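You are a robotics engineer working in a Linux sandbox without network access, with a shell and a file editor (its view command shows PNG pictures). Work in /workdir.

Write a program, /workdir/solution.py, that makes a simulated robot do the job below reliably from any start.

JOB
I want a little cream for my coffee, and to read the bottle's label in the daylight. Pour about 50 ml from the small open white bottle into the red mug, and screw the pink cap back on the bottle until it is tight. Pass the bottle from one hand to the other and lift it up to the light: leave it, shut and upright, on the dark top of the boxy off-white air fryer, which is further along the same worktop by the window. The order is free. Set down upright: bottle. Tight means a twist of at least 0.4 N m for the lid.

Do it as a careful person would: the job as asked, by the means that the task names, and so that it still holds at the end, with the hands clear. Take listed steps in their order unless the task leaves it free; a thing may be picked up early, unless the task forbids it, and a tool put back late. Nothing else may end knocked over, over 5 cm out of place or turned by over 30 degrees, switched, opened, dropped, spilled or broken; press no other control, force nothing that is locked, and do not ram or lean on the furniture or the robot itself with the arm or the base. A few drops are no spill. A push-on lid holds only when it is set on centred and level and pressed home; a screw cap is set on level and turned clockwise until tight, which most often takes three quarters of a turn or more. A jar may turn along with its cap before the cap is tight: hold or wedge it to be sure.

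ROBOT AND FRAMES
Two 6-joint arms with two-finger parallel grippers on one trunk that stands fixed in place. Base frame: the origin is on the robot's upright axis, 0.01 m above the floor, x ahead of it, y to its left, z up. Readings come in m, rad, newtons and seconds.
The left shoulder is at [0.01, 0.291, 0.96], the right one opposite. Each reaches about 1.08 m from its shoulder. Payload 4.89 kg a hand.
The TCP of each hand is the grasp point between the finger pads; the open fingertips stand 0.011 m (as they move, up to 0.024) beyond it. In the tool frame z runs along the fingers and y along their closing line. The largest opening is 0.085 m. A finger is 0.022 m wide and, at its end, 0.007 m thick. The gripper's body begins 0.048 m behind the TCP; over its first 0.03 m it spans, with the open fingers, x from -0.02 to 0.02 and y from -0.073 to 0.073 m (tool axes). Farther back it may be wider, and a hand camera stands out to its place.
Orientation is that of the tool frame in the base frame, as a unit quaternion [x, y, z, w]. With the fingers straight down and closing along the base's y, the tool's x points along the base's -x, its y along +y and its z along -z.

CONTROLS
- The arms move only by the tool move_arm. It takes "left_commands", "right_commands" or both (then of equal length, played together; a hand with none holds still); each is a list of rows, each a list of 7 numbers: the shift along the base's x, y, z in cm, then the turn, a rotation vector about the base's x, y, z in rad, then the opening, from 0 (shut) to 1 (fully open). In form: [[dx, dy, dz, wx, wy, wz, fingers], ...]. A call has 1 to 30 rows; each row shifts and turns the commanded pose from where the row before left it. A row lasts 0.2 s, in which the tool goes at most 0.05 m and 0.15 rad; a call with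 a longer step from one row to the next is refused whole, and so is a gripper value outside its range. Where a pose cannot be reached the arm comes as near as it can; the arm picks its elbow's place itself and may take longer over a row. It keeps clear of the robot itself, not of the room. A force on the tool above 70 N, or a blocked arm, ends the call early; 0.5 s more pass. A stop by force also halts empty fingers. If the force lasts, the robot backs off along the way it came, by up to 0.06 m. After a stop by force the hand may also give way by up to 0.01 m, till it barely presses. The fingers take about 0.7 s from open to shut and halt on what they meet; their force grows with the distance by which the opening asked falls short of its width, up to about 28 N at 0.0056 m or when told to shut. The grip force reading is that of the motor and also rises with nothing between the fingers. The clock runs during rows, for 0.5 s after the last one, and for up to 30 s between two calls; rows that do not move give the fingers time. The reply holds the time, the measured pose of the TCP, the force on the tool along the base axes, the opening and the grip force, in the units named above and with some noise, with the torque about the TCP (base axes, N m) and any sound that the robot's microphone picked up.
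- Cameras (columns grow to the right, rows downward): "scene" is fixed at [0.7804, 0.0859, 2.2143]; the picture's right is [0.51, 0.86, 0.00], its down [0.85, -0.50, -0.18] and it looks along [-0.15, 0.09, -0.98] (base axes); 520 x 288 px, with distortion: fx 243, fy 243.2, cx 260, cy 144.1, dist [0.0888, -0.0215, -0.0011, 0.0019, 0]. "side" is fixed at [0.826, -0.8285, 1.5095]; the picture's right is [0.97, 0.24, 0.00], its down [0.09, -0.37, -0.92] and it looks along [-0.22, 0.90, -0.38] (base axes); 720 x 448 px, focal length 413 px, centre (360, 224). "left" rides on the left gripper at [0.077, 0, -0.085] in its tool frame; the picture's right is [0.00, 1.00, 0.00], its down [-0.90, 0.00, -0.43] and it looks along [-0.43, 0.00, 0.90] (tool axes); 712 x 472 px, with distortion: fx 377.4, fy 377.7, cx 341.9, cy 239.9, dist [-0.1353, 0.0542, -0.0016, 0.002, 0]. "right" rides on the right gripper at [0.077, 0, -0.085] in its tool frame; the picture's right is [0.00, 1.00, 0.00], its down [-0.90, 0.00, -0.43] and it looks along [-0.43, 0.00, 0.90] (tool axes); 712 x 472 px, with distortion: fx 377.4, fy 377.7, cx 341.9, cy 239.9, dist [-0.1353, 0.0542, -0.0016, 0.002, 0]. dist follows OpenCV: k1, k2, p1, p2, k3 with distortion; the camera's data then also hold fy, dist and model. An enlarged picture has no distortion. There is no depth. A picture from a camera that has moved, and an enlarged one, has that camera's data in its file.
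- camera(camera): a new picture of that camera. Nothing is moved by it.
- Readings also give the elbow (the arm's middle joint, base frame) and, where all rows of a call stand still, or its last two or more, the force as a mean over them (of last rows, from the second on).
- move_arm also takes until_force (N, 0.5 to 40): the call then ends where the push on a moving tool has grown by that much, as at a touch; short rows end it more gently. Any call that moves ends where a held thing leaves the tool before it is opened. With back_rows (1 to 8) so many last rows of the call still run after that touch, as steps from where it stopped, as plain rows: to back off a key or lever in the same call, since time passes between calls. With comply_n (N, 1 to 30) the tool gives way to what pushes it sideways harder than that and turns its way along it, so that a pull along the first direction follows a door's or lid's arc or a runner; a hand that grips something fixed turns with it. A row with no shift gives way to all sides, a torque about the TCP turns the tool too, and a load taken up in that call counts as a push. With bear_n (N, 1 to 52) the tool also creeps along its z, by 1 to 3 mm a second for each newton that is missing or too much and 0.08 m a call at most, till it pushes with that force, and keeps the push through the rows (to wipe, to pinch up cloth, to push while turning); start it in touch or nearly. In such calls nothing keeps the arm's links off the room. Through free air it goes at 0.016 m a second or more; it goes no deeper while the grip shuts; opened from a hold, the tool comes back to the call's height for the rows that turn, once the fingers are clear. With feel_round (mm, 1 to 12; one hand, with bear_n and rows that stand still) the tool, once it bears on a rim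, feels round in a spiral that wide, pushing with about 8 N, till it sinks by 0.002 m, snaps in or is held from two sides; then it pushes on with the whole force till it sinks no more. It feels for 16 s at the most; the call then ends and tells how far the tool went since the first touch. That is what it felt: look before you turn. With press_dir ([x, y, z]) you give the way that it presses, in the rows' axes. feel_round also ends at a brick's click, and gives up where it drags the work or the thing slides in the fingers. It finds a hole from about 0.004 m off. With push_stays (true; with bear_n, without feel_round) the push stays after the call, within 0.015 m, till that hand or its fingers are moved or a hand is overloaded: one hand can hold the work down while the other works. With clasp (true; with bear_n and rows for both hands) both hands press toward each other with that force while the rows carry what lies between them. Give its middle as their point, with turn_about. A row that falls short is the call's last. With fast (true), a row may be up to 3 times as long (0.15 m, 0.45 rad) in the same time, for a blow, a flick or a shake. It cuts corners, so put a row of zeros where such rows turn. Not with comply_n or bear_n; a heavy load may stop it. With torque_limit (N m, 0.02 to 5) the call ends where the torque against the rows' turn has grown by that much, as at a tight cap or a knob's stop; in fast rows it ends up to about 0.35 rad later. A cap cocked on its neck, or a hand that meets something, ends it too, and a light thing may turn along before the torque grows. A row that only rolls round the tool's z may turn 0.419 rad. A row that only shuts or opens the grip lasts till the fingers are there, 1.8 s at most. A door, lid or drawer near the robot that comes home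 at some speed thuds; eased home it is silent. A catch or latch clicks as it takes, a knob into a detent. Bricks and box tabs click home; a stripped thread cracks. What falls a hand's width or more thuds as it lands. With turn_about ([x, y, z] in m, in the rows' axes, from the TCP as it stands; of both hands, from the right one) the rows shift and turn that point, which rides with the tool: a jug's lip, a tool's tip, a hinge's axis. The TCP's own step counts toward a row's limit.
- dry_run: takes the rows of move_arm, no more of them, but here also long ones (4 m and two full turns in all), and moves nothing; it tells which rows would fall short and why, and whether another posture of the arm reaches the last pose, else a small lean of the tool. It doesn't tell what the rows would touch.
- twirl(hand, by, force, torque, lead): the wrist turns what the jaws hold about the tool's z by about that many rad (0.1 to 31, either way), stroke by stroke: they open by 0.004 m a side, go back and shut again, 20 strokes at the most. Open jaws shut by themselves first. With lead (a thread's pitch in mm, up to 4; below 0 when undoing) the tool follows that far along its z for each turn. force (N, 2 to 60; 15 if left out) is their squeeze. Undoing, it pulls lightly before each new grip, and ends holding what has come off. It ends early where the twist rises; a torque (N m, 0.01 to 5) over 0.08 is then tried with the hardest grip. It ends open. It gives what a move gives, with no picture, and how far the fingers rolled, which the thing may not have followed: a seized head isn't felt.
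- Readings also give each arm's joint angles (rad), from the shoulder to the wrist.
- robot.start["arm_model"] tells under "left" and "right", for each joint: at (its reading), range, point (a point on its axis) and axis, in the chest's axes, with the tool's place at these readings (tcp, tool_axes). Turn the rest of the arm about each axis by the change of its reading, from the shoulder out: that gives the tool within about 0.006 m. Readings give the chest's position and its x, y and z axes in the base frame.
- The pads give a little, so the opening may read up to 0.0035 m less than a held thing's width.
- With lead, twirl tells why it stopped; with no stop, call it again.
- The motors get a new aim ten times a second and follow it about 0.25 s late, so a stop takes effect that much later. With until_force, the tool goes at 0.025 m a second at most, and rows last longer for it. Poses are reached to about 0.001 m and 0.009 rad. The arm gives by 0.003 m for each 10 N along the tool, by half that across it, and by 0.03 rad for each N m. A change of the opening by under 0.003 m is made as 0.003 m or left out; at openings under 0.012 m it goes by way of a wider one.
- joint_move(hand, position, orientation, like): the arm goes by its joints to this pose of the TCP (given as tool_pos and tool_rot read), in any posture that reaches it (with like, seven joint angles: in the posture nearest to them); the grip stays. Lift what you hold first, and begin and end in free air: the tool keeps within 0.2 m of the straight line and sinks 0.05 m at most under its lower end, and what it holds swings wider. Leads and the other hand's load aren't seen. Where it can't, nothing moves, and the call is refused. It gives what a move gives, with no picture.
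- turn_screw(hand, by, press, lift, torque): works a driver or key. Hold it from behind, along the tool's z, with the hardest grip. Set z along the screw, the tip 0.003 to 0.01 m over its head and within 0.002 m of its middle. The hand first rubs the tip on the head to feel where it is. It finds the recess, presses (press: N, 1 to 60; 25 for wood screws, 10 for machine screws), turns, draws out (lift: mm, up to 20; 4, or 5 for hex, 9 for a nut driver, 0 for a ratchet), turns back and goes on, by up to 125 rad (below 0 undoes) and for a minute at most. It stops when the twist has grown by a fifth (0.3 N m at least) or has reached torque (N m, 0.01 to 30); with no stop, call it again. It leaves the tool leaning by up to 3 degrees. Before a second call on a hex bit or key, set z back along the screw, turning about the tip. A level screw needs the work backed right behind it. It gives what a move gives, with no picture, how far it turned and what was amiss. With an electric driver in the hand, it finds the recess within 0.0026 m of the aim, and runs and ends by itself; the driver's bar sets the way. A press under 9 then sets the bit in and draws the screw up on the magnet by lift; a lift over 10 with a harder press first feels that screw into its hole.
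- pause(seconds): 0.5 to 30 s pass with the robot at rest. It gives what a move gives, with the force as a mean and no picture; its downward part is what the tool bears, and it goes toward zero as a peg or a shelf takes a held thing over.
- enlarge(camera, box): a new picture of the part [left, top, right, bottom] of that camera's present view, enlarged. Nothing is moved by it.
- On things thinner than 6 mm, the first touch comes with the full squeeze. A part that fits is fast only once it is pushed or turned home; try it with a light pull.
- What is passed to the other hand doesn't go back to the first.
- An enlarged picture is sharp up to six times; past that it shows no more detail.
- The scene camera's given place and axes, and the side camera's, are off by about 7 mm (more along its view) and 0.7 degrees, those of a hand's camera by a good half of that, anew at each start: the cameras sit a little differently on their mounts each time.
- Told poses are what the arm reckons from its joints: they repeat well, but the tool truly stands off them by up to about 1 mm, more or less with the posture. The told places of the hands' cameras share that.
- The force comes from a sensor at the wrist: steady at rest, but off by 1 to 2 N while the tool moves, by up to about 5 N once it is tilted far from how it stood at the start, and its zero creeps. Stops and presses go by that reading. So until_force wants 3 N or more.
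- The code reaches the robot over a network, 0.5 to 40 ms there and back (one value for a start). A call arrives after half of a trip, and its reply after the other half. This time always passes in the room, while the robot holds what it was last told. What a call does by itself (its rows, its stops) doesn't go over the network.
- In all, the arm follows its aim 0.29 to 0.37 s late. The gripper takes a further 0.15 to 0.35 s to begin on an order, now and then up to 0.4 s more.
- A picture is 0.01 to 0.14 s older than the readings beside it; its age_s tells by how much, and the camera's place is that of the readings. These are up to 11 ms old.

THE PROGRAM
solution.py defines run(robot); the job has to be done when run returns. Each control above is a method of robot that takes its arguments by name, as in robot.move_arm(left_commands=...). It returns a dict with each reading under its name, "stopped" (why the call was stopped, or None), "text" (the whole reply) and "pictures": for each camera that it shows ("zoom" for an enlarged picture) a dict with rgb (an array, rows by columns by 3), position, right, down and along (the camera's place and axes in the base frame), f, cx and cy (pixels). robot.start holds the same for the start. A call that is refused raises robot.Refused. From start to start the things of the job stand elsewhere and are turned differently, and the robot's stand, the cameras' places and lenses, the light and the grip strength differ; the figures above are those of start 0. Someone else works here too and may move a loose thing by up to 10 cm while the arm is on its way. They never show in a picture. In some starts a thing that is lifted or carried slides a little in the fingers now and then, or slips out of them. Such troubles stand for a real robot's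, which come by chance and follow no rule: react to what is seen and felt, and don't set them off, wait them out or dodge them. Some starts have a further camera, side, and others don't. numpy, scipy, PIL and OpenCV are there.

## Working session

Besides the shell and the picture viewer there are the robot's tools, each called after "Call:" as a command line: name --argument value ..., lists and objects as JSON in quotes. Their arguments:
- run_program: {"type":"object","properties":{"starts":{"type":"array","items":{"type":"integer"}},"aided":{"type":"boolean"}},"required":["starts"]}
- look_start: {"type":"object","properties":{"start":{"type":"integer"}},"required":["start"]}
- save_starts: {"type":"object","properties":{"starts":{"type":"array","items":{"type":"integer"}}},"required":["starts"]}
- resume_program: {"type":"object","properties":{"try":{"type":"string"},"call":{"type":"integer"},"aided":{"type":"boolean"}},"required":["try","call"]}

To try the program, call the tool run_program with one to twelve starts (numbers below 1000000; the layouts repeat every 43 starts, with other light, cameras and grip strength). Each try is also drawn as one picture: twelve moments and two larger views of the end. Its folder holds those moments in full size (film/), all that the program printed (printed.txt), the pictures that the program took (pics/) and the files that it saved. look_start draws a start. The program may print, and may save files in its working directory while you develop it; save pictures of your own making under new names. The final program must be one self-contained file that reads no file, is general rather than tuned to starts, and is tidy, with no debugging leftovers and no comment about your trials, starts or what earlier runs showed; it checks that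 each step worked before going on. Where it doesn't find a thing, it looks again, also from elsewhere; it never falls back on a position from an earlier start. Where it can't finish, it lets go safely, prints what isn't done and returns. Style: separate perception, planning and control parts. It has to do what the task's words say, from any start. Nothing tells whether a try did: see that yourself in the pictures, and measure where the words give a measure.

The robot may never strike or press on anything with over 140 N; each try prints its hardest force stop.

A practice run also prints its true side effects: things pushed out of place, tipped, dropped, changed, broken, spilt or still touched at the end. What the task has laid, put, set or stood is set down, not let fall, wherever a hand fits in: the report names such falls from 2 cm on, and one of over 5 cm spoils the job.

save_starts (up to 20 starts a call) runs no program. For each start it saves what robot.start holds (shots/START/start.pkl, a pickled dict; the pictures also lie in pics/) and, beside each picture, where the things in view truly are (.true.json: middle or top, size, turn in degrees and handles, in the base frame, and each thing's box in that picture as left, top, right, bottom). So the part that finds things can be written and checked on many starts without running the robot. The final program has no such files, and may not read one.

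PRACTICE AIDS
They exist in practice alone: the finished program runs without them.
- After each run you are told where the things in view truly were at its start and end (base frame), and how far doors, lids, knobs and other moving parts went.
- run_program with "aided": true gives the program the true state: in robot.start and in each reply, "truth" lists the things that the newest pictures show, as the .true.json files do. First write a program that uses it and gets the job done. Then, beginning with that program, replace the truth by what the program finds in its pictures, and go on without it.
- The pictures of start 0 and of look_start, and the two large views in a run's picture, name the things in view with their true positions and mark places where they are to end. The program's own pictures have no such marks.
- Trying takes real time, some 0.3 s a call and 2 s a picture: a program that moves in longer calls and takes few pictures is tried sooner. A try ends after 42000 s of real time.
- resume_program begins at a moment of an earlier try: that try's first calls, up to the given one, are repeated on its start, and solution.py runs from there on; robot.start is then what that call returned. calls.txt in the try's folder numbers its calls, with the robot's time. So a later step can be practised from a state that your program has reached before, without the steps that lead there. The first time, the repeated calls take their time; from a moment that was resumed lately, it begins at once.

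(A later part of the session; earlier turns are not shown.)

```bash
cd /workdir; cat dev/parts/p2b*
```

```text
def candidates(picture, outline, guesses, shifts, step):
    """The few most promising of some guessed poses, each tried with all the shifts."""
    ranked = []
    for guess in guesses:
        scores = contrast(picture, outline, guess, shifts, 0.6 * step)
        ranked.append((scores.max(), shifted(guess, shifts[scores.argmax()])))
    ranked.sort(key=lambda entry: -entry[0])
    return [frame for score, frame in ranked[:4] if score > max(0.08, 0.6 * ranked[0][0])]


def best_of(sightings):
    return max(sightings, key=lambda sighting: sighting.quality, default=Sighting(None, 0.0))


def search(picture, outline, guesses, shifts, step, spread):
    return best_of(refine(picture, outline, frame, spread, 1.5 * step)
                   for frame in candidates(picture, outline, guesses, shifts, step))


def find_near(picture, outline, frame, reach, leeway=0.001):
    """A standing thing within a level reach of a pose, whose height is right to within the leeway."""
    tile = min(2 * reach, 0.1)
    guesses = [shifted(frame, shift) for shift in square(reach - tile / 2, tile)]
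    return search(picture, outline, guesses, square(tile / 2, 0.004), 0.004, (0.01, 0.01, leeway, 0, 0, 0))


def find_anywhere(picture, outline, height):
    """A standing thing anywhere on the part of the worktop that a picture shows."""
    tile = 0.12
    tiles = height * UP + square(1.2, tile)
    on_wood = sample(picture.wood, picture.project(tiles[:, None] + square(0.09, 0.03))).any(axis=1)
    return search(picture, outline, [pose(place) for place in tiles[on_wood]], square(tile / 2, 0.005), 0.005,
                  (0.01, 0.01, 0.005, 0, 0, 0))


def find_fryer(picture, height):
    """The fryer anywhere in a picture that is taken from in front of it."""
    along = picture.frame[:3, 2]
    middle = picture.eye + along * (height + FRYER_HEIGHT - picture.eye[2]) / along[2] - FRYER_HEIGHT * UP
    yaws = azimuth_of(along) + np.arange(-40, 41, 8) * DEG
    return search(picture, FRYER, [pose(middle, turn(yaw * UP)) for yaw in yaws], square(0.4, 0.012), 0.012,
                  (0.02, 0.02, 0.008, 0.02, 0.02, 0.2))


def calibrate(sightings, height):
    """The error of a hand camera's mount, and the things' poses, from views of them from several sides.

    `sightings` lists (picture, outline, sighting). No poses are given where they do not agree.
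    """
    if not sightings:
        return np.zeros(6), {}
    pictures, outlines = (list(dict.fromkeys(entry[k] for entry in sightings)) for k in (0, 1))
    middles = [np.mean([s.frame[:2, 3] for _, o, s in sightings if o is outline], axis=0) for outline in outlines]
    shared = 7 + 2 * len(outlines)  # the unknowns after these are the arm's own small error at each picture

    def frames(x):
        return {outline: pose((*(middle + shift), height + x[6]))
                for outline, middle, shift in zip(outlines, middles, x[7:shared].reshape(-1, 2))}

    def views(x):
        mounted, poses = {picture: picture.mounted(x[:6]) for picture in pictures}, frames(x)
        offsets = dict(zip(pictures, x[shared:].reshape(-1, 3)))
        return [(mounted[picture], outline, shifted(poses[outline], offsets[picture]))
                for picture, outline, _ in sightings]

    spread = np.concatenate([MOUNT_SPREAD, np.full(shared - 6, 0.02), np.full(3 * len(pictures), 0.0005)])
    traces = [trace(picture, outline, sighting.frame, 0.0015) for picture, outline, sighting in sightings]
    x, shares = fit(views, spread, (), traces)
    agreed = np.abs(x[shared:]).max() < 0.003 and all(
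        share > 0.6 * sighting.quality for share, (_, _, sighting) in zip(shares, sightings))
    return x[:6], frames(x) if agreed else {}


def turned_by_handle(pictures, mug):
    """The mug's pose with its x toward the handle: where the pictures show red beside its body."""
    turns = [pose(axes=turn(azimuth * UP)) for azimuth in np.arange(0, 360, 4) * DEG]
    points = np.vstack([carry(frame, HANDLE_LINE) for frame in turns])
    votes = np.zeros(len(points))
    for picture in pictures:
        eye, pixels = carry(inverse(mug), picture.eye), picture.project(carry(mug, points))
        beside = ~hidden(points, eye, MUG_PROFILE, 0.002) & ~hidden(points, 2 * points - eye, MUG_PROFILE, 0.002)
        votes += (sample(picture.colours, pixels)[:, RED] - 0.2) * beside * picture.shows(pixels)
    return mug @ turns[votes.reshape(len(turns), -1).sum(axis=1).argmax()]


def map_worktop(pictures, middle):
    """The points over the worktop that may be taken up, and the places on it with room for the bottle.

    A point is free if some picture shows bare wood behind it, or behind a point under it.
    """
    places = (middle + square(0.5, 0.01)).reshape(101, 101, 3)
    points = places[:, :, None] + np.arange(0.0, 0.17, 0.01)[:, None] * UP
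    taken = ~np.any([sample(picture.wood, picture.project(points)) for picture in pictures], axis=0)
    cells_into = ndimage.distance_transform_edt
    from_border = cells_into(cells_into(taken[..., 0]) <= 12) - 12
    standing = np.logical_and.accumulate(taken, axis=2) & (from_border > 2)[..., None]
    return points[standing], places[(cells_into(~taken[..., 0]) > 3.5) & (from_border > 4.5)]


def find_held(picture, outline, tool, held):
    """The bottle's pose in a hand, where it may have slid along itself or tipped about the closing line."""
    def fitted(guess):
        x, shares = fit(lambda x: [(picture, outline, nudged(tool, x) @ guess)],
                        (0.004, 0.0015, 0.003, 0.01, 0.06, 0.015), (0.003, 0.0015, 0.00075))
        return Sighting(nudged(pose(), x) @ guess, shares[0])

    guesses = [tool @ pose(axes=turn((0, tip, 0))) @ held @ pose(slide * UP)
               for tip in np.arange(-15, 16, 3) * DEG for slide in np.arange(-0.06, 0.016, 0.015)]
    shifts = square(0.008, 0.002) @ np.array([(tool @ held)[:3, 2], 0.4 * tool[:3, 2], tool[:3, 1]])
    unchanged = fitted(held)
    slipped = [fitted(inverse(tool) @ frame) for frame in candidates(picture, outline, guesses, shifts, 0.002)]
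    best = best_of(slipped)
    return best if best.quality > unchanged.quality + 0.1 else unchanged


def align_camera(picture, outline, seen, known):
    """The mount error that accounts for seeing a thing at one pose while it is known to be at another."""
    return fit(lambda x: [(picture.mounted(x), outline, known)], MOUNT_SPREAD, (0.002, 0.0012),
               [trace(picture, outline, seen, 0.0015)])[0]


def find_held_cap(picture, tool, held):
    """The cap's pose in a hand, where it may have slid between the pads or tipped about its y, the closing line."""
    cap = tool @ held
    shifts = square(0.012, 0.001) @ tool[:3, [0, 2, 1]].T
    straight = search(picture, CAP, [cap], shifts, 0.001, (0.002, 0.002, 0.002, 0, 0, 0))
    tipped = search(picture, CAP, [nudged(cap, (0, 0, 0, 0, tip, 0)) for tip in (-0.15, -0.05, 0.05, 0.15)],
                    shifts, 0.001, (0.002, 0.002, 0.002, 0, 0.1, 0))
    best = tipped if tipped.quality > straight.quality + 0.2 else straight
    return best if best.frame is None else best._replace(frame=inverse(tool) @ best.frame)


def find_neck(pictures, bottle):
    """The bottle's pose and the camera's mount error, from pictures taken while the hand rolls above it."""
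    first = search(pictures[0], BOTTLE, [shifted(bottle, drop * UP) for drop in np.arange(0.0, -0.02, -0.006)],
                   square(0.015, 0.0015), 0.0015, np.repeat([0.003, 0.02], 3))
    error = pictures[0].error
    if first.frame is None:
        return first, error
    x, shares = fit(lambda x: [(p.mounted(error + x[:6]), BOTTLE, nudged(first.frame, x[6:])) for p in pictures],
                    np.concatenate([MOUNT_SPREAD / 4, np.repeat([0.003, 0.02], 3)]), (0.003, 0.0015, 0.0007))
    return Sighting(nudged(first.frame, x[6:]), min(shares)), error + x[:6]


def gauge_cream(picture, mug):
    """The millilitres in the mug, from the line along its far wall; None if no line stands out.

    Both the corner of the empty floor and the meniscus are darker below than above.
    """
    heights = np.arange(MUG_FLOOR - 0.004, MUG_FLOOR + 0.03, 0.0002)
    aside = np.linspace(-50, 50, 101) * DEG
    foot = mug[:3, 3] + MUG_BORE * heading(azimuth_of(mug[:3, 3] - picture.eye) + aside)
    pixels = picture.project(foot + heights[:, None, None] * UP)
    shown = picture.shows(pixels, 2).all(axis=0)
    if shown.sum() < 25:
        return None
    wall = np.log(sample(picture.rgb, pixels[:, shown]).mean(axis=2) + 12)
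    rise = ndimage.gaussian_filter(wall, (2, 1.5), order=(1, 0))
    line = np.tanh((rise - ndimage.median_filter(rise, (25, 1))) / 0.03).mean(axis=1)
    if line.max() < 0.15:
        return None
    return max(0.0, 1e6 * np.pi * MUG_BORE ** 2 * (heights[line.argmax()] - MUG_FLOOR))
```

```bash
cd /workdir; cat dev/parts/p4a* dev/parts/p4b*
```

```text
# ======================================================================================
# Control: the hands, and the steps of the job
# ======================================================================================

SEEN = 0.5  # the least quality of a sighting that is believed
BRISK = {"step": 0.045, "angle": 0.145}  # the pace of an empty hand, in m and rad a row
TOUCH = 4.0  # the rise of the force, in N, that tells of a touch
Step = namedtuple("Step", "name do")


class Trouble(Exception):
    """A step did not work."""


class Slipped(Trouble):
    """What a hand held has slid too far in its fingers, or out of them."""

    def __init__(self, hand):
        super().__init__(f"the {hand.side} hand's load slipped")
        self.hand = hand


class Hand:
    """One hand: its readings, its moves and its camera."""

    def __init__(self, robot, readings, side, room):
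        self.robot, self.readings, self.side = robot, readings, side
        self.plan = Planner(Arm(robot.start, side), room)
        self.opening = 1.0
        self.mount_error = np.zeros(6)
        self.held = None  # the pose of what it holds, in the tool's frame

    def reading(self, name):
        return np.array(self.readings[f"{self.side}_{name}"], float)

    @property
    def tool(self):
        return pose(self.reading("tool_pos"), Rotation.from_quat(self.reading("tool_rot")).as_matrix())

    @property
    def load(self):
        return self.tool @ self.held

    @property
    def posture(self):
        return DOWNWARD if self.reading("joint angles")[5] > 0 else SIDEWAYS

    @property
    def parked(self):
        return level_distance(self.tool[:3, 3], self.plan.parking(self.posture)[-1][:3, 3]) < 0.08

    @property
    def roll(self):
        """The last joint's angle, counted clockwise as seen from behind the hand."""
        return self.plan.arm.sense * self.reading("joint angles")[6]

    def grips(self, radius):
        return self.opening == 0 and -0.006 < self.reading("finger_gap") - 2 * radius < 0.003

    def call(self, control, **arguments):
        """Use a control and keep its readings; gives the reason if it was stopped."""
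        try:
            reply = getattr(self.robot, control)(**arguments)
        except self.robot.Refused as refusal:
            raise Trouble(f"the robot refused a {control} call: {refusal}") from None
        self.readings.update(reply)
        return reply.get("stopped")

    def play(self, tools, **options):
        """Go to each pose in one row; gives the reason if that was stopped."""
        steps = [difference(start, end) for start, end in zip([self.tool, *tools], tools)]
        rows = [[*(100 * shift).tolist(), *rotvec.tolist(), self.opening] for shift, rotvec in steps]
        for first in range(0, len(rows), 30):
            stopped = self.call("move_arm", **{f"{self.side}_commands": rows[first:first + 30]}, **options)
            if stopped:
                return stopped
        return None

    def head_for(self, *way, step=0.035, angle=0.12):
        """Go through free air along straight lines, as far as the arm can."""
        tools, gap = [self.tool], self.reading("finger_gap")
        for end in way:
            tools += between(tools[-1], end, step, angle)
        stopped = self.play(tools[1:])
        if self.held is not None and self.reading("finger_gap") < gap - 0.004:
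            raise Slipped(self)
        if stopped:
            raise Trouble(f"the {self.side} hand did not get through ({stopped})")

    def go(self, *way, **pace):
        """Go through free air along straight lines, and make sure of having arrived."""
        self.head_for(*way, **pace)
        shift, rotvec = difference(self.tool, way[-1])
        if np.linalg.norm(shift) > 0.006 or np.linalg.norm(rotvec) > 0.05:
            raise Trouble(f"the {self.side} hand did not reach a pose")

    def lower_until_touch(self, end):
        """Go down slowly toward a pose until stopped twice at one height; False if nothing bears the hand."""
        for _ in range(8):
            height = self.tool[2, 3]
            if not self.play(between(self.tool, end, 0.001, 0.02), until_force=TOUCH):
                break
            if height - self.tool[2, 3] < 0.0025:
                return True
        return False

    def shut(self):
        self.opening = 0.0
        self.play([self.tool] * 2)

    def open(self, gap=FULL_GAP):
        self.opening, self.held = gap / FULL_GAP, None
        for _ in range(3):
            self.play([self.tool] * 2)
            if self.reading("finger_gap") > gap - 0.005:
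                return
        raise Trouble(f"the {self.side} hand did not open")

    def wait(self, seconds):
        self.call("pause", seconds=seconds)

    def rest(self, posture=None):
        """Go to the resting pose, if asked in the wrist's other posture."""
        plan, present = self.plan, self.posture
        if self.parked:
            self.go(*plan.parking(present)[::-1], **BRISK)
        if posture not in (None, present):
            self.go(plan.rest(present), plan.turnover(present), **BRISK)
            tool = plan.turnover(posture)
            stopped = self.call("joint_move", hand=self.side, position=tool[:3, 3].tolist(),
                                orientation=Rotation.from_matrix(tool[:3, :3]).as_quat().tolist(),
                                like=plan.arm.solve(tool, posture)[0].tolist())
            if stopped or self.posture != posture:
                raise Trouble(f"the {self.side} wrist did not turn over")
        self.go(plan.rest(self.posture))

    def park(self):
        if not self.parked:
            self.rest()
            self.go(*self.plan.parking(self.posture), **BRISK)

    def withdraw(self):
        """Leave whatever is between the open fingers, and go to rest."""
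        self.head_for(stand_off(self.tool) if self.posture == SIDEWAYS else shifted(self.tool, 0.08 * UP), step=0.02)
        self.rest()

    def look(self):
        self.call("camera", camera=self.side)
        return Picture(self.readings["pictures"][self.side]).mounted(self.mount_error)

    def look_closer(self, picture, point, radius):
        """An enlarged picture of the surroundings of a point."""
        middle, half = picture.project(point), radius * picture.scale_at(point)
        low = np.clip(middle - half, 0, picture.size - 60)
        high = np.clip(middle + half, low + 60, picture.size)
        self.call("enlarge", camera=self.side, box=[int(edge) for edge in (*low, *high)])
        return Picture(self.readings["pictures"]["zoom"]).mounted(self.mount_error)

    def views(self, target, distance, azimuth, directions):
        """Pictures of a target from each (aside, elevation, roll) in degrees that the arm can manage."""
        for aside, elevation, roll in np.multiply(directions, DEG):
            tool = self.plan.view(target, distance, azimuth + aside, elevation, roll)
            if tool is not None:
                if self.posture != DOWNWARD or self.plan.cost([self.tool, tool], DOWNWARD) > 5:
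                    self.rest(DOWNWARD)
                self.head_for(tool, **BRISK)
                yield self.look()




class Scout:
    """Finds the things, and keeps what is known of the room up to date."""

    def __init__(self, room, hand):
        self.room, self.hand = room, hand
        self.sightings = []  # all that the surveying hand's calibration rests on

    def locate_fryer(self, hand):
        """Look round for the fryer. A faint sighting is believed once it recurs at the same place."""
        room, faint = self.room, []
        for bearing in np.array([15, 0, -25, -40, 50, 30]) * DEG:
            if bearing < 0:
                self.hand.park()
            lookout = 0.82 * heading(bearing) + (room.height + 0.22) * UP
            for picture in hand.views(lookout, 0.55, bearing, [(-8, 38, 180)]):
                frame, quality = find_fryer(picture, room.height)
                if quality < SEEN:
                    continue
                if quality > 1.5 * SEEN or any(level_distance(place, frame[:3, 3]) < 0.03 for place in faint):
                    room.fryer = pose(frame[:3, 3], turn(azimuth_of(frame[:3, 0]) * UP))
                    hand.rest()
                    return
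                faint.append(frame[:3, 3])
        raise Trouble("the air fryer was not found")

    def survey(self):
        """Find the things on the worktop, measure its height and the camera's mount, and map the clutter."""
        room, hand = self.room, self.hand
        known = [frame[:3, 3] for frame in room.things.values() if frame is not None]
        lookouts = [0.76 * heading(bearing * DEG) + room.height * UP for bearing in (-14, -55, 15, -35, -14, -70)]
        for lookout in known[:1] + lookouts:
            for overview in hand.views(lookout + 0.05 * UP, 0.56, azimuth_of(lookout) + 6 * DEG, [(0, 54, 180)]):
                glimpses = self.spot([overview], 0.8 * SEEN)
                if glimpses and self.survey_closely(overview, [sighting.frame[:3, 3] for *_, sighting in glimpses]):
                    return
        raise Trouble("the things were not all found standing on the worktop")

    def spot(self, pictures, quality):
        sightings = [(picture, thing, find_anywhere(picture, thing, self.room.height))
                     for picture in pictures for thing in self.room.things]
        return [entry for entry in sightings if entry[2].quality > quality]

    def survey_closely(self, overview, places):
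        room, hand = self.room, self.hand
        middle = (np.min(places, axis=0) + np.max(places, axis=0)) / 2
        pictures = list(hand.views(middle + 0.05 * UP, 0.38, azimuth_of(middle) + 10 * DEG,
                                   [(-20, 50, 260), (0, 32, 180), (25, 70, 100)]))
        sightings = [entry for entry in self.sightings if entry[1] not in room.things] + self.spot(pictures, SEEN)
        error, frames = calibrate(sightings, room.height)
        if len(pictures) < 2 or not all(thing in frames for thing in room.things):
            return False
        self.sightings, hand.mount_error = sightings, error
        pictures = [picture.mounted(error) for picture in (overview, *pictures)]
        frames[MUG] = turned_by_handle(pictures, frames[MUG])
        room.furnish(frames, *map_worktop(pictures, np.append(middle[:2], frames[MUG][2, 3])))
        return True

    def confirm(self, hand, thing):
        """Whether a thing is still in its place; if so, the close view also improves the calibration."""
        picture, known = hand.look(), self.room.things[thing]
        if hand is not self.hand:
            return self.align(hand, picture, thing, known)
        sighting = find_near(picture, thing, known, 0.012)
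        if sighting.quality < SEEN or level_distance(sighting.frame[:3, 3], known[:3, 3]) > UNMOVED:
            return False
        sightings = self.sightings + [(picture, thing, sighting)]
        error, frames = calibrate(sightings, self.room.height)
        if frames:
            self.sightings, hand.mount_error = sightings, error
            self.room.correct(frames)
        return bool(frames)

    @staticmethod
    def align(hand, picture, thing, known):
        """Whether a hand sees a thing at a known pose; a camera that is not calibrated yet is set by it."""
        sighting = find_near(picture, thing, known, 0.02, leeway=0.005)
        if sighting.quality > SEEN and not hand.mount_error.any():
            hand.mount_error = align_camera(picture, thing, sighting.frame, known)
        return sighting.quality > SEEN

    def track(self, picture, thing, reach, quality):
        """Follow a thing within a reach of its known place; False if it is not seen there."""
        known = self.room.things[thing]
        sighting = find_near(picture, thing, known, reach)
        if sighting.quality > quality:
            self.room.things[thing] = pose((*sighting.frame[:2, 3], self.room.height), known[:3, :3])
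        return sighting.quality > quality

    def seek_mug(self, hand):
        """Find the mug again with the hand that holds the bottle."""
        for tool in hand.plan.glances(hand.held, self.room.things[MUG][:3, 3]):
            hand.go(tool)
            picture = hand.look()
            if self.track(picture, MUG, 0.15, 1.2 * SEEN):
                self.room.things[MUG] = turned_by_handle([picture], self.room.things[MUG])
                return
        raise Trouble("the mug was not found again")


class Carrier:
    """Picks the bottle up, watches how it is held, passes it on and sets it down."""

    def __init__(self, scout, hand, free):
        self.scout, self.room = scout, scout.room
        self.hand, self.free = hand, free  # the first has the bottle, or is to pick it up
        self.outline = BOTTLE
        self.home = None  # the place where the bottle last stood
        self.gap = FULL_GAP  # the opening for which there is room at that place

    def hold(self):
        """See to it that the bottle is in the hand and clear of the worktop."""
        hand, room = self.hand, self.room
        for _ in range(6):
            if hand.held is not None:
                return
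            grasp = hand.plan.bottle_grasp(room.things[BOTTLE])
            if grasp is None:
                raise Trouble("the bottle is out of reach")
            self.gap, hand.opening = grasp.gap, grasp.gap / FULL_GAP
            self.make_way()
            hand.rest(SIDEWAYS)
            hand.go(stand_off(grasp.tool, 1.5), stand_off(grasp.tool))
            if not (self.close_in(inverse(room.things[BOTTLE]) @ grasp.tool) and self.lift_off()):
                self.start_over()
        raise Trouble("the bottle could not be picked up")

    def make_way(self):
        """The things stand on the surveying hand's side, so the other one has to reach across."""
        if self.free is self.scout.hand:
            self.free.park()

    def start_over(self):
        self.hand.withdraw()
        self.scout.survey()

    def close_in(self, grip):
        """Bring the open fingers round the bottle in stages; False if it is not where it was."""
        hand, things = self.hand, self.room.things
        if not self.scout.confirm(hand, BOTTLE):
            return False
        for share in 0.6, 0.0:
            hand.go(stand_off(things[BOTTLE] @ grip, share), step=0.015)
            if not self.scout.track(hand.look(), BOTTLE, 0.012, 0.8 * SEEN):
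                return False
        return np.linalg.norm(difference(hand.tool, things[BOTTLE] @ grip)[0]) < 0.005

    def lift_off(self):
        """Grip the bottle and raise it by stages; if it slips, let it go again where it stood."""
        hand, grasp = self.hand, self.hand.tool
        bottle = self.room.things.pop(BOTTLE)
        hand.shut()
        hand.held, self.home = inverse(grasp) @ bottle, bottle[:3, 3]
        try:
            for height in 0.012, 0.03, 0.06, CARRY_HEIGHT:
                hand.go(shifted(grasp, height * UP), step=0.012)
                self.check(margin=0.005)
        except Slipped:
            self.put_back()
        return hand.held is not None

    def measure(self, picture, outline=None):
        """See how the bottle sits in the fingers; False unless the picture shows it up to its collar."""
        hand = self.hand
        sighting = find_held(picture, outline or self.outline, hand.tool, hand.held)
        collar = carry(hand.tool @ sighting.frame, COLLAR_HEIGHT * UP)
        seen = sighting.quality > 0.8 * SEEN and picture.shows(picture.project(collar))
        if seen:
            hand.held = sighting.frame
        return seen

    def show_to(self, watcher):
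        """Have the free hand see how the bottle sits."""
        middle = carry(self.hand.load, BOTTLE_HEIGHT / 2 * UP)
        directions = [(-aside * watcher.plan.side, elevation, 180) for aside, elevation in ((15, 20), (25, 10))]
        for picture in watcher.views(middle, 0.48, watcher.plan.bearing(middle), directions):
            if self.measure(watcher.look_closer(picture, middle, 0.12)):
                return

    def check(self, margin=0.0):
        """Make sure that the fingers are still well on the bottle's straight part; gives the picture."""
        picture = self.hand.look()
        self.measure(picture)
        grip = inverse(self.hand.held)
        if not (self.hand.grips(BOTTLE_RADIUS) and grip[2, 3] < HIGHEST_GRIP - margin and -0.5 < grip[2, 2] < 0.04):
            raise Slipped(self.hand)
        return picture

    def put_back(self, place=None):
        """Stand the bottle on the worktop, at its last place unless another is given."""
        hand, place = self.hand, self.home if place is None else place
        hand.wait(1.0)
        if hand.reading("finger_gap") < NECK_RADIUS:
            hand.open(self.gap)
        else:
            self.measure(hand.look())
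            if level_distance(hand.tool[:3, 3], place) > 0.02:
                self.make_way()
                self.bring(hand.plan.onto_worktop(hand.tool, hand.held, place))
            self.set_down(place, self.gap)
        self.room.things[BOTTLE] = pose(place)

    def bring(self, way):
        """Carry the bottle until it is over the way's end; gives the place under it."""
        if way is None:
            raise Trouble("the place for the bottle is out of reach")
        place = (way[-1] @ self.hand.held)[:3, 3]
        self.hand.go(*way[1:-1], step=0.025)
        self.measure(self.hand.look())
        return place

    def set_down(self, place, gap):
        """Lower the bottle upright onto the place under it, and let go once that bears it."""
        hand = self.hand
        standing = upright(hand.held, place, azimuth_of(hand.tool[:3, 2])) @ inverse(hand.held)
        drop = hand.load[2, 3] - place[2]
        if drop > 0.002:
            hand.go(shifted(standing, min(drop, 0.022) * UP), step=0.012, angle=0.05)
            if not hand.lower_until_touch(shifted(standing, -0.015 * UP)):
                raise Trouble("nothing was felt under the bottle")
        hand.open(gap)

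    def relay(self):
        """Stand the bottle where the other hand can pick it up."""
        place = self.free.plan.handy_place()
        if place is None:
            raise Trouble("no place on the worktop is in reach of both hands")
        self.put_back(place)
        self.hand.go(stand_off(self.hand.tool), step=0.015)
        stands = self.scout.track(self.hand.look(), BOTTLE, 0.012, SEEN)
        self.hand.rest()
        if not stands:
            self.scout.survey()
        self.hand, self.free = self.free, self.hand

    def pass_over(self):
        """Hand the bottle over in the air; the giver lets go only when the taker has it."""
        giver, taker = self.hand, self.free
        taker.opening = 1.0
        self.stand_aside()
        taker.rest(SIDEWAYS)
        self.present()
        for _ in range(3):
            taker.go(backed(taker.plan.take(giver.load, giver.held), 0.11))
            self.check()
            try:
                taker.go(taker.plan.take(giver.load, giver.held), step=0.015)
                taker.shut()
                if taker.grips(BOTTLE_RADIUS):
                    self.measure(giver.look())
                    taker.held, self.hand, self.free = inverse(taker.tool) @ giver.load, taker, giver
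            finally:
                self.free.open()
                self.free.go(backed(self.free.tool, 0.11), step=0.02)
            if self.hand is taker:
                self.measure(giver.look())
                giver.rest()
                return
        raise Trouble("the other hand did not get hold of the bottle")

    def present(self):
        """Hold the bottle upright where the free hand can work on it."""
        hand = self.hand
        meeting = hand.plan.meeting(hand.held, self.free.plan)
        if meeting is None:
            raise Trouble("the hands cannot meet")
        hand.go(shifted(hand.tool, max(0.0, meeting[2, 3] - hand.load[2, 3]) * UP), meeting @ inverse(hand.held),
                step=0.025)

    def stand_aside(self):
        self.hand.go(self.hand.plan.waiting(self.hand.held), step=0.025)

    def stand_on_fryer(self):
        hand, watcher = self.hand, self.free
        self.check()
        place = self.bring(hand.plan.onto_fryer(hand.tool, hand.held))
        self.show_to(watcher)
        self.set_down(place, FULL_GAP)
        hand.go(stand_off(hand.tool), backed(stand_off(hand.tool), 0.05), step=0.015)
        stands = any(find_near(eye.look(), self.outline, pose(place), 0.03, leeway=0.005).quality > SEEN
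                     for eye in (hand, watcher))
        watcher.rest()
        hand.rest()
        if not stands:
            raise Trouble("the bottle is not seen standing on the air fryer")
```

```bash
cd /workdir; cat dev/parts/p4c*
```

```text
class Pouring:
    """Pours from the held bottle while the hand's camera watches the level in the mug."""

    WANTED, TOLERANCE = 50.0, 4.0  # ml
    YIELD = 8.0 / DEG  # the millilitres that run out of the bottle per radian of further tilt
    FIRST_TILT, LAST_TILT, CUT_OFF = 62 * DEG, 98 * DEG, 14 * DEG

    def __init__(self, carrier):
        self.carrier, self.scout, self.hand = carrier, carrier.scout, carrier.hand
        self.way, self.tilt, self.poured = None, self.FIRST_TILT, 0.0

    def run(self):
        hand = self.hand
        for _ in range(5):
            self.way = hand.plan.pour(hand.tool, hand.held)
            if self.way is None:
                raise Trouble("the mug is out of reach")
            hand.go(*(self.tool(tilt, high=True) for tilt in APPROACH_TILTS), step=0.025)
            try:
                done = self.scout.track(self.carrier.check(), MUG, 0.03, SEEN) and self.dose()
            finally:
                hand.go(*(self.tool(tilt, high=True) for tilt in APPROACH_TILTS[::-1]), step=0.025)
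            if done:
                return
            self.scout.seek_mug(hand)
        raise Trouble("the mug could not be kept in sight")

    def tool(self, tilt, high=False):
        return self.way.tool(self.scout.room.things[MUG], self.hand.held, tilt, high)

    def observe(self, tilt, pace):
        """Go to a tilt and let the cream run; gives whether the mug is in its place, and the level if it is seen."""
        self.hand.go(self.tool(tilt), step=0.015, angle=pace)
        self.hand.wait(1.0)
        picture = self.carrier.check()
        return self.scout.track(picture, MUG, 0.004, 0.4 * SEEN), gauge_cream(picture, self.scout.room.things[MUG])

    def dose(self):
        """Pour, cut the stream off, measure the calm level and top it up; False if the mug has gone."""
        for _ in range(5):
            if not self.trickle():
                return False
            levels = [self.observe(self.tilt - self.CUT_OFF, 0.12)[1] for _ in range(3)]
            self.poured = np.median([level for level in levels if level is not None] or [self.poured])
            if self.poured > self.WANTED - self.TOLERANCE:
                return True
        raise Trouble("the level in the mug could not be made out")

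    def trickle(self):
        """Tilt on by ever smaller steps, until the cream that is still under way will make up the rest.

        While the level is not seen, it is reckoned on from the tilt.
        """
        self.hand.go(self.tool(max(self.tilt - self.CUT_OFF, self.FIRST_TILT)), step=0.015)
        seen, gain, step = self.poured, 0.0, 0.0
        while self.poured + 0.5 * gain < self.WANTED - 0.5:
            self.tilt += step
            if self.tilt > self.LAST_TILT:
                raise Trouble("the bottle gives no more cream")
            in_place, level = self.observe(self.tilt, 0.02)
            if not in_place:
                return False
            if level is None or level < seen - 10:
                step = 0.5 * DEG
                self.poured += self.YIELD * step
            else:
                gain, seen, self.poured = max(0.0, level - self.poured), level, level
                longest = np.interp(self.tilt / DEG, (62, 76), (3.5, 1.2)) * DEG
                step = np.clip(0.3 * (self.WANTED - self.poured - gain) / self.YIELD, 0.15 * DEG, longest) if level > 2 else longest
        return True


class Capping:
    """Fetches the cap with the free hand and screws it onto the bottle in the other."""

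    HOVER = BOTTLE_HEIGHT + 0.03  # the height of the cap's lower edge while it is aimed
    FIRST_ROLL, LAST_ROLL = -2.6, 2.65  # the stroke of the wrist
    TIGHT, TIGHT_ENOUGH = 0.6, 0.46  # N m: the twist aimed at, and the one that will do if the bottle turns along
    PUSH, GIVE = 6.0, 0.0002  # the push on the cap in N, and how far the hand yields to each newton more

    def __init__(self, carrier, hand):
        self.carrier, self.scout, self.room, self.hand = carrier, carrier.scout, carrier.room, hand
        self.grasp = None  # the pose in which the cap was picked up
        self.on_bottle = False

    @property
    def holder(self):
        return self.carrier.hand

    @property
    def height(self):
        """The height of the held cap's lower edge on the bottle."""
        return (inverse(self.holder.load) @ self.hand.load)[2, 3]

    def tool(self, height):
        return on_neck(self.hand.tool, self.hand.held, self.holder.load, height)

    def run(self):
        for _ in range(8):
            try:
                if (self.hand.held is not None or self.fetch()) and self.aim() and self.screw_on():
                    return self.let_go()
            except Slipped as slip:
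                if slip.hand is self.holder:
                    self.hand.withdraw()
                    raise
                self.leave()
        raise Trouble("the cap did not go onto the bottle")

    def leave(self):
        """Open the fingers; from now on the cap is to be sought where it was picked up."""
        self.hand.open(CAP_GAP)
        self.room.things[CAP] = pose((*self.grasp[:2, 3], self.room.height))
        self.hand.withdraw()

    def fetch(self):
        """Pick the cap up; False if it is not where it was."""
        hand, things = self.hand, self.room.things
        self.carrier.stand_aside()
        grasp = hand.plan.cap_grasp(things[CAP])
        if grasp is None:
            raise Trouble("the cap is out of reach")
        grip, hand.opening = inverse(things[CAP]) @ grasp, CAP_GAP / FULL_GAP
        hand.rest(DOWNWARD)
        hand.go(hand.plan.over(grasp)[0])
        if not self.close_in(grip):
            hand.go(*hand.plan.over(grasp)[::-1])
            self.scout.survey()
            return False
        self.grasp = hand.tool
        hand.shut()
        hand.held = inverse(self.grasp) @ pose(things.pop(CAP)[:3, 3], turn(azimuth_of(-self.grasp[:3, 0]) * UP))
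        if not hand.grips(CAP_RADIUS):
            raise Slipped(hand)
        for tool in hand.plan.over(self.grasp)[::-1]:
            hand.go(tool, step=0.012)
        hand.rest()
        return True

    def close_in(self, grip):
        hand, things = self.hand, self.room.things
        if not self.scout.confirm(hand, CAP):
            return False
        hand.go(hand.plan.over(things[CAP] @ grip)[1])
        if not self.scout.track(hand.look(), CAP, 0.012, SEEN):
            return False
        hand.go(things[CAP] @ grip, step=0.008)
        return self.scout.track(hand.look(), CAP, 0.004, 0.8 * SEEN)

    def aim(self):
        """Hold the cap over the mouth and measure both from three sides, winding the wrist back meanwhile."""
        hand, holder = self.hand, self.holder
        self.carrier.present()
        hand.go(self.tool(self.HOVER + 0.03))
        self.carrier.measure(hand.look())
        self.carrier.present()
        hand.go(self.tool(self.HOVER))
        picture, shots = hand.look(), []
        rolls = self.FIRST_ROLL + np.array([0, 0.5, 1]) * np.pi
        for roll in rolls if hand.roll < rolls[1] else rolls[::-1]:
            hand.go(*screwing(hand.tool, holder.load, roll - hand.roll), **BRISK)
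            shots.append(hand.look_closer(picture, carry(holder.load, (self.HOVER - 0.015) * UP), 0.048))
        bottle, error = find_neck(shots, holder.load)
        cap = find_held_cap(shots[-1].mounted(error), hand.tool, hand.held)
        if min(cap.quality, bottle.quality) < 0.8 * SEEN:
            return False
        hand.held, holder.held = cap.frame, inverse(holder.tool) @ bottle.frame
        return True

    def screw_on(self):
        """Set the cap on the neck and turn it tight; if it does not go on straight, take it off again."""
        hand = self.hand
        hand.go(self.tool(BOTTLE_HEIGHT + 0.008), step=0.008)
        free = hand.reading("force"), hand.reading("torque")
        if self.seat():
            self.on_bottle = True
            turned = self.tighten(*free)
            if turned > np.pi / 2:
                return True
            hand.play(screwing(hand.tool, hand.load, -turned - 0.3))
            self.on_bottle = False
        hand.go(self.tool(self.HOVER), step=0.005)
        return False

    def seat(self):
        """Lower the cap until it rests on the thread; where it meets the rim instead, try a little to each side."""
        hand, ring = self.hand, heading(np.array([0, 180, 90, 270]) * DEG)
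        for aside in np.vstack([np.zeros(3), 0.001 * ring, 0.002 * ring @ turn(45 * DEG * UP)]):
            hand.go(shifted(self.tool(BOTTLE_HEIGHT + 0.005), aside), step=0.004)
            if not hand.lower_until_touch(shifted(self.tool(CAP_RESTING - 0.015), aside)):
                break
            if self.height < CAP_RESTING + 0.0035:
                return True
        return False

    def tighten(self, free_force, free_torque):
        """Turn under a light push until the twist tells that the cap is tight; gives the angle turned."""
        hand, turned, stopped, twists = self.hand, 0.0, None, []
        while turned < 6 * np.pi:
            twists.append((hand.reading("torque") - free_torque) @ hand.load[:3, 2])
            if twists[-1] > self.TIGHT or sum(twist > self.TIGHT_ENOUGH for twist in twists) > 6:
                return turned
            if stopped or hand.roll > self.LAST_ROLL or not self.held_squarely():
                self.grip_anew()
            surplus = hand.reading("force") - free_force - self.PUSH * UP
            angle = 0.27 if twists[-1] < 0.15 else 0.07
            stopped = hand.play(screwing(hand.tool, hand.load, angle, np.clip(self.GIVE * surplus, -0.001, 0.001)))
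            turned += angle
        raise Trouble("the cap turns without getting tight")

    def square_grasp(self):
        return on_neck(self.hand.tool, SQUARE_CAP_HOLD, self.holder.load, (CAP_RESTING + CAP_HOME) / 2)

    def held_squarely(self):
        shift, rotvec = difference(self.hand.tool, self.square_grasp())
        return self.hand.grips(CAP_RADIUS) and np.linalg.norm(shift) < 0.006 and np.linalg.norm(rotvec) < 8 * DEG

    def grip_anew(self):
        """Leave the cap on the neck, wind the wrist back, look, and take the cap squarely from above."""
        hand, holder = self.hand, self.holder
        hand.open(CAP_GAP)
        above = backed(self.square_grasp(), 0.03)
        hand.go(above, *screwing(above, holder.load, self.FIRST_ROLL - hand.roll), **BRISK)
        self.carrier.measure(hand.look(), SHUT_BOTTLE)
        hand.go(self.square_grasp(), step=0.008)
        hand.shut()
        if not hand.grips(CAP_RADIUS):
            raise Trouble("the cap is no longer on the neck")
        hand.held = SQUARE_CAP_HOLD

    def let_go(self):
        """Release the cap, and see that the bottle looks shut."""
        hand, holder = self.hand, self.holder
        hand.open(CAP_GAP)
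        hand.go(shifted(hand.tool, 0.06 * UP), step=0.015)
        picture = hand.look()
        hand.rest()
        shut, bare = (find_held(picture, outline, holder.tool, holder.held) for outline in (SHUT_BOTTLE, BOTTLE))
        if bare.quality > shut.quality:
            raise Trouble("the cap has not stayed on the bottle")
        self.carrier.outline = SHUT_BOTTLE
        self.carrier.measure(picture)

    def put_away(self):
        """Free the hand: leave the cap on the neck, or lay it where it was picked up."""
        hand = self.hand
        if hand.held is not None and not self.on_bottle:
            hand.withdraw()
            self.carrier.stand_aside()
            hand.go(*hand.plan.over(self.grasp), shifted(self.grasp, 0.015 * UP))
            hand.lower_until_touch(shifted(self.grasp, -0.003 * UP))
        self.leave()


class Job:
    """The order of the steps. The right hand is on the mug's side, the left one on the fryer's."""

    def __init__(self, robot):
        readings, room = dict(robot.start), Room()
        self.right, self.left = (Hand(robot, readings, side, room) for side in ("right", "left"))
        self.scout = Scout(room, self.right)
        self.carrier = Carrier(self.scout, self.right, self.left)
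        self.pouring, self.capping = Pouring(self.carrier), Capping(self.carrier, self.right)
        self.steps = [Step("pouring the cream", self.pouring.run),
                      Step("passing the bottle to the other hand", self.carrier.pass_over),
                      Step("screwing the cap on", self.capping.run),
                      Step("standing the bottle on the air fryer", self.carrier.stand_on_fryer)]

    def work(self):
        self.right.rest()
        self.scout.locate_fryer(self.left)
        self.scout.survey()
        if not self.left.plan.reaches_fryer():
            self.pass_the_other_way()
        for _ in range(5):
            try:
                while self.steps:
                    self.carrier.hold()
                    self.steps[0].do()
                    del self.steps[0]
                return
            except Slipped:
                self.carrier.put_back()
                self.carrier.start_over()
        raise Trouble("the bottle keeps slipping")

    def pass_the_other_way(self):
        """Let the left hand pick the bottle up after the pour, so that the pass ends in the right one."""
        pour, hand_over, shut, stand = self.steps
        self.steps = [pour, Step("moving the bottle along the worktop", self.carrier.relay), shut, hand_over, stand]

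    def let_go_safely(self):
        """Set down what the hands hold, and draw them back. The bottle is never let go in the air."""
        carrier = self.carrier
        if carrier.free.opening == 0:
            attempt(self.capping.put_away)
        attempt(carrier.free.withdraw)
        for set_down in carrier.put_back, carrier.stand_on_fryer:
            if carrier.hand.held is not None:
                attempt(set_down)
        attempt(carrier.hand.withdraw)


def attempt(action):
    try:
        action()
    except Trouble as trouble:
        print(f"While letting go, {trouble}.")


def run(robot):
    job = Job(robot)
    try:
        job.work()
        print(f"Done: about {job.pouring.poured:.0f} ml are in the mug, and the shut bottle stands on the air fryer.")
    except Trouble as trouble:
        print(f"Stopped because {trouble}. Not done: {', '.join(step.name for step in job.steps)}.")
        job.let_go_safely()
```

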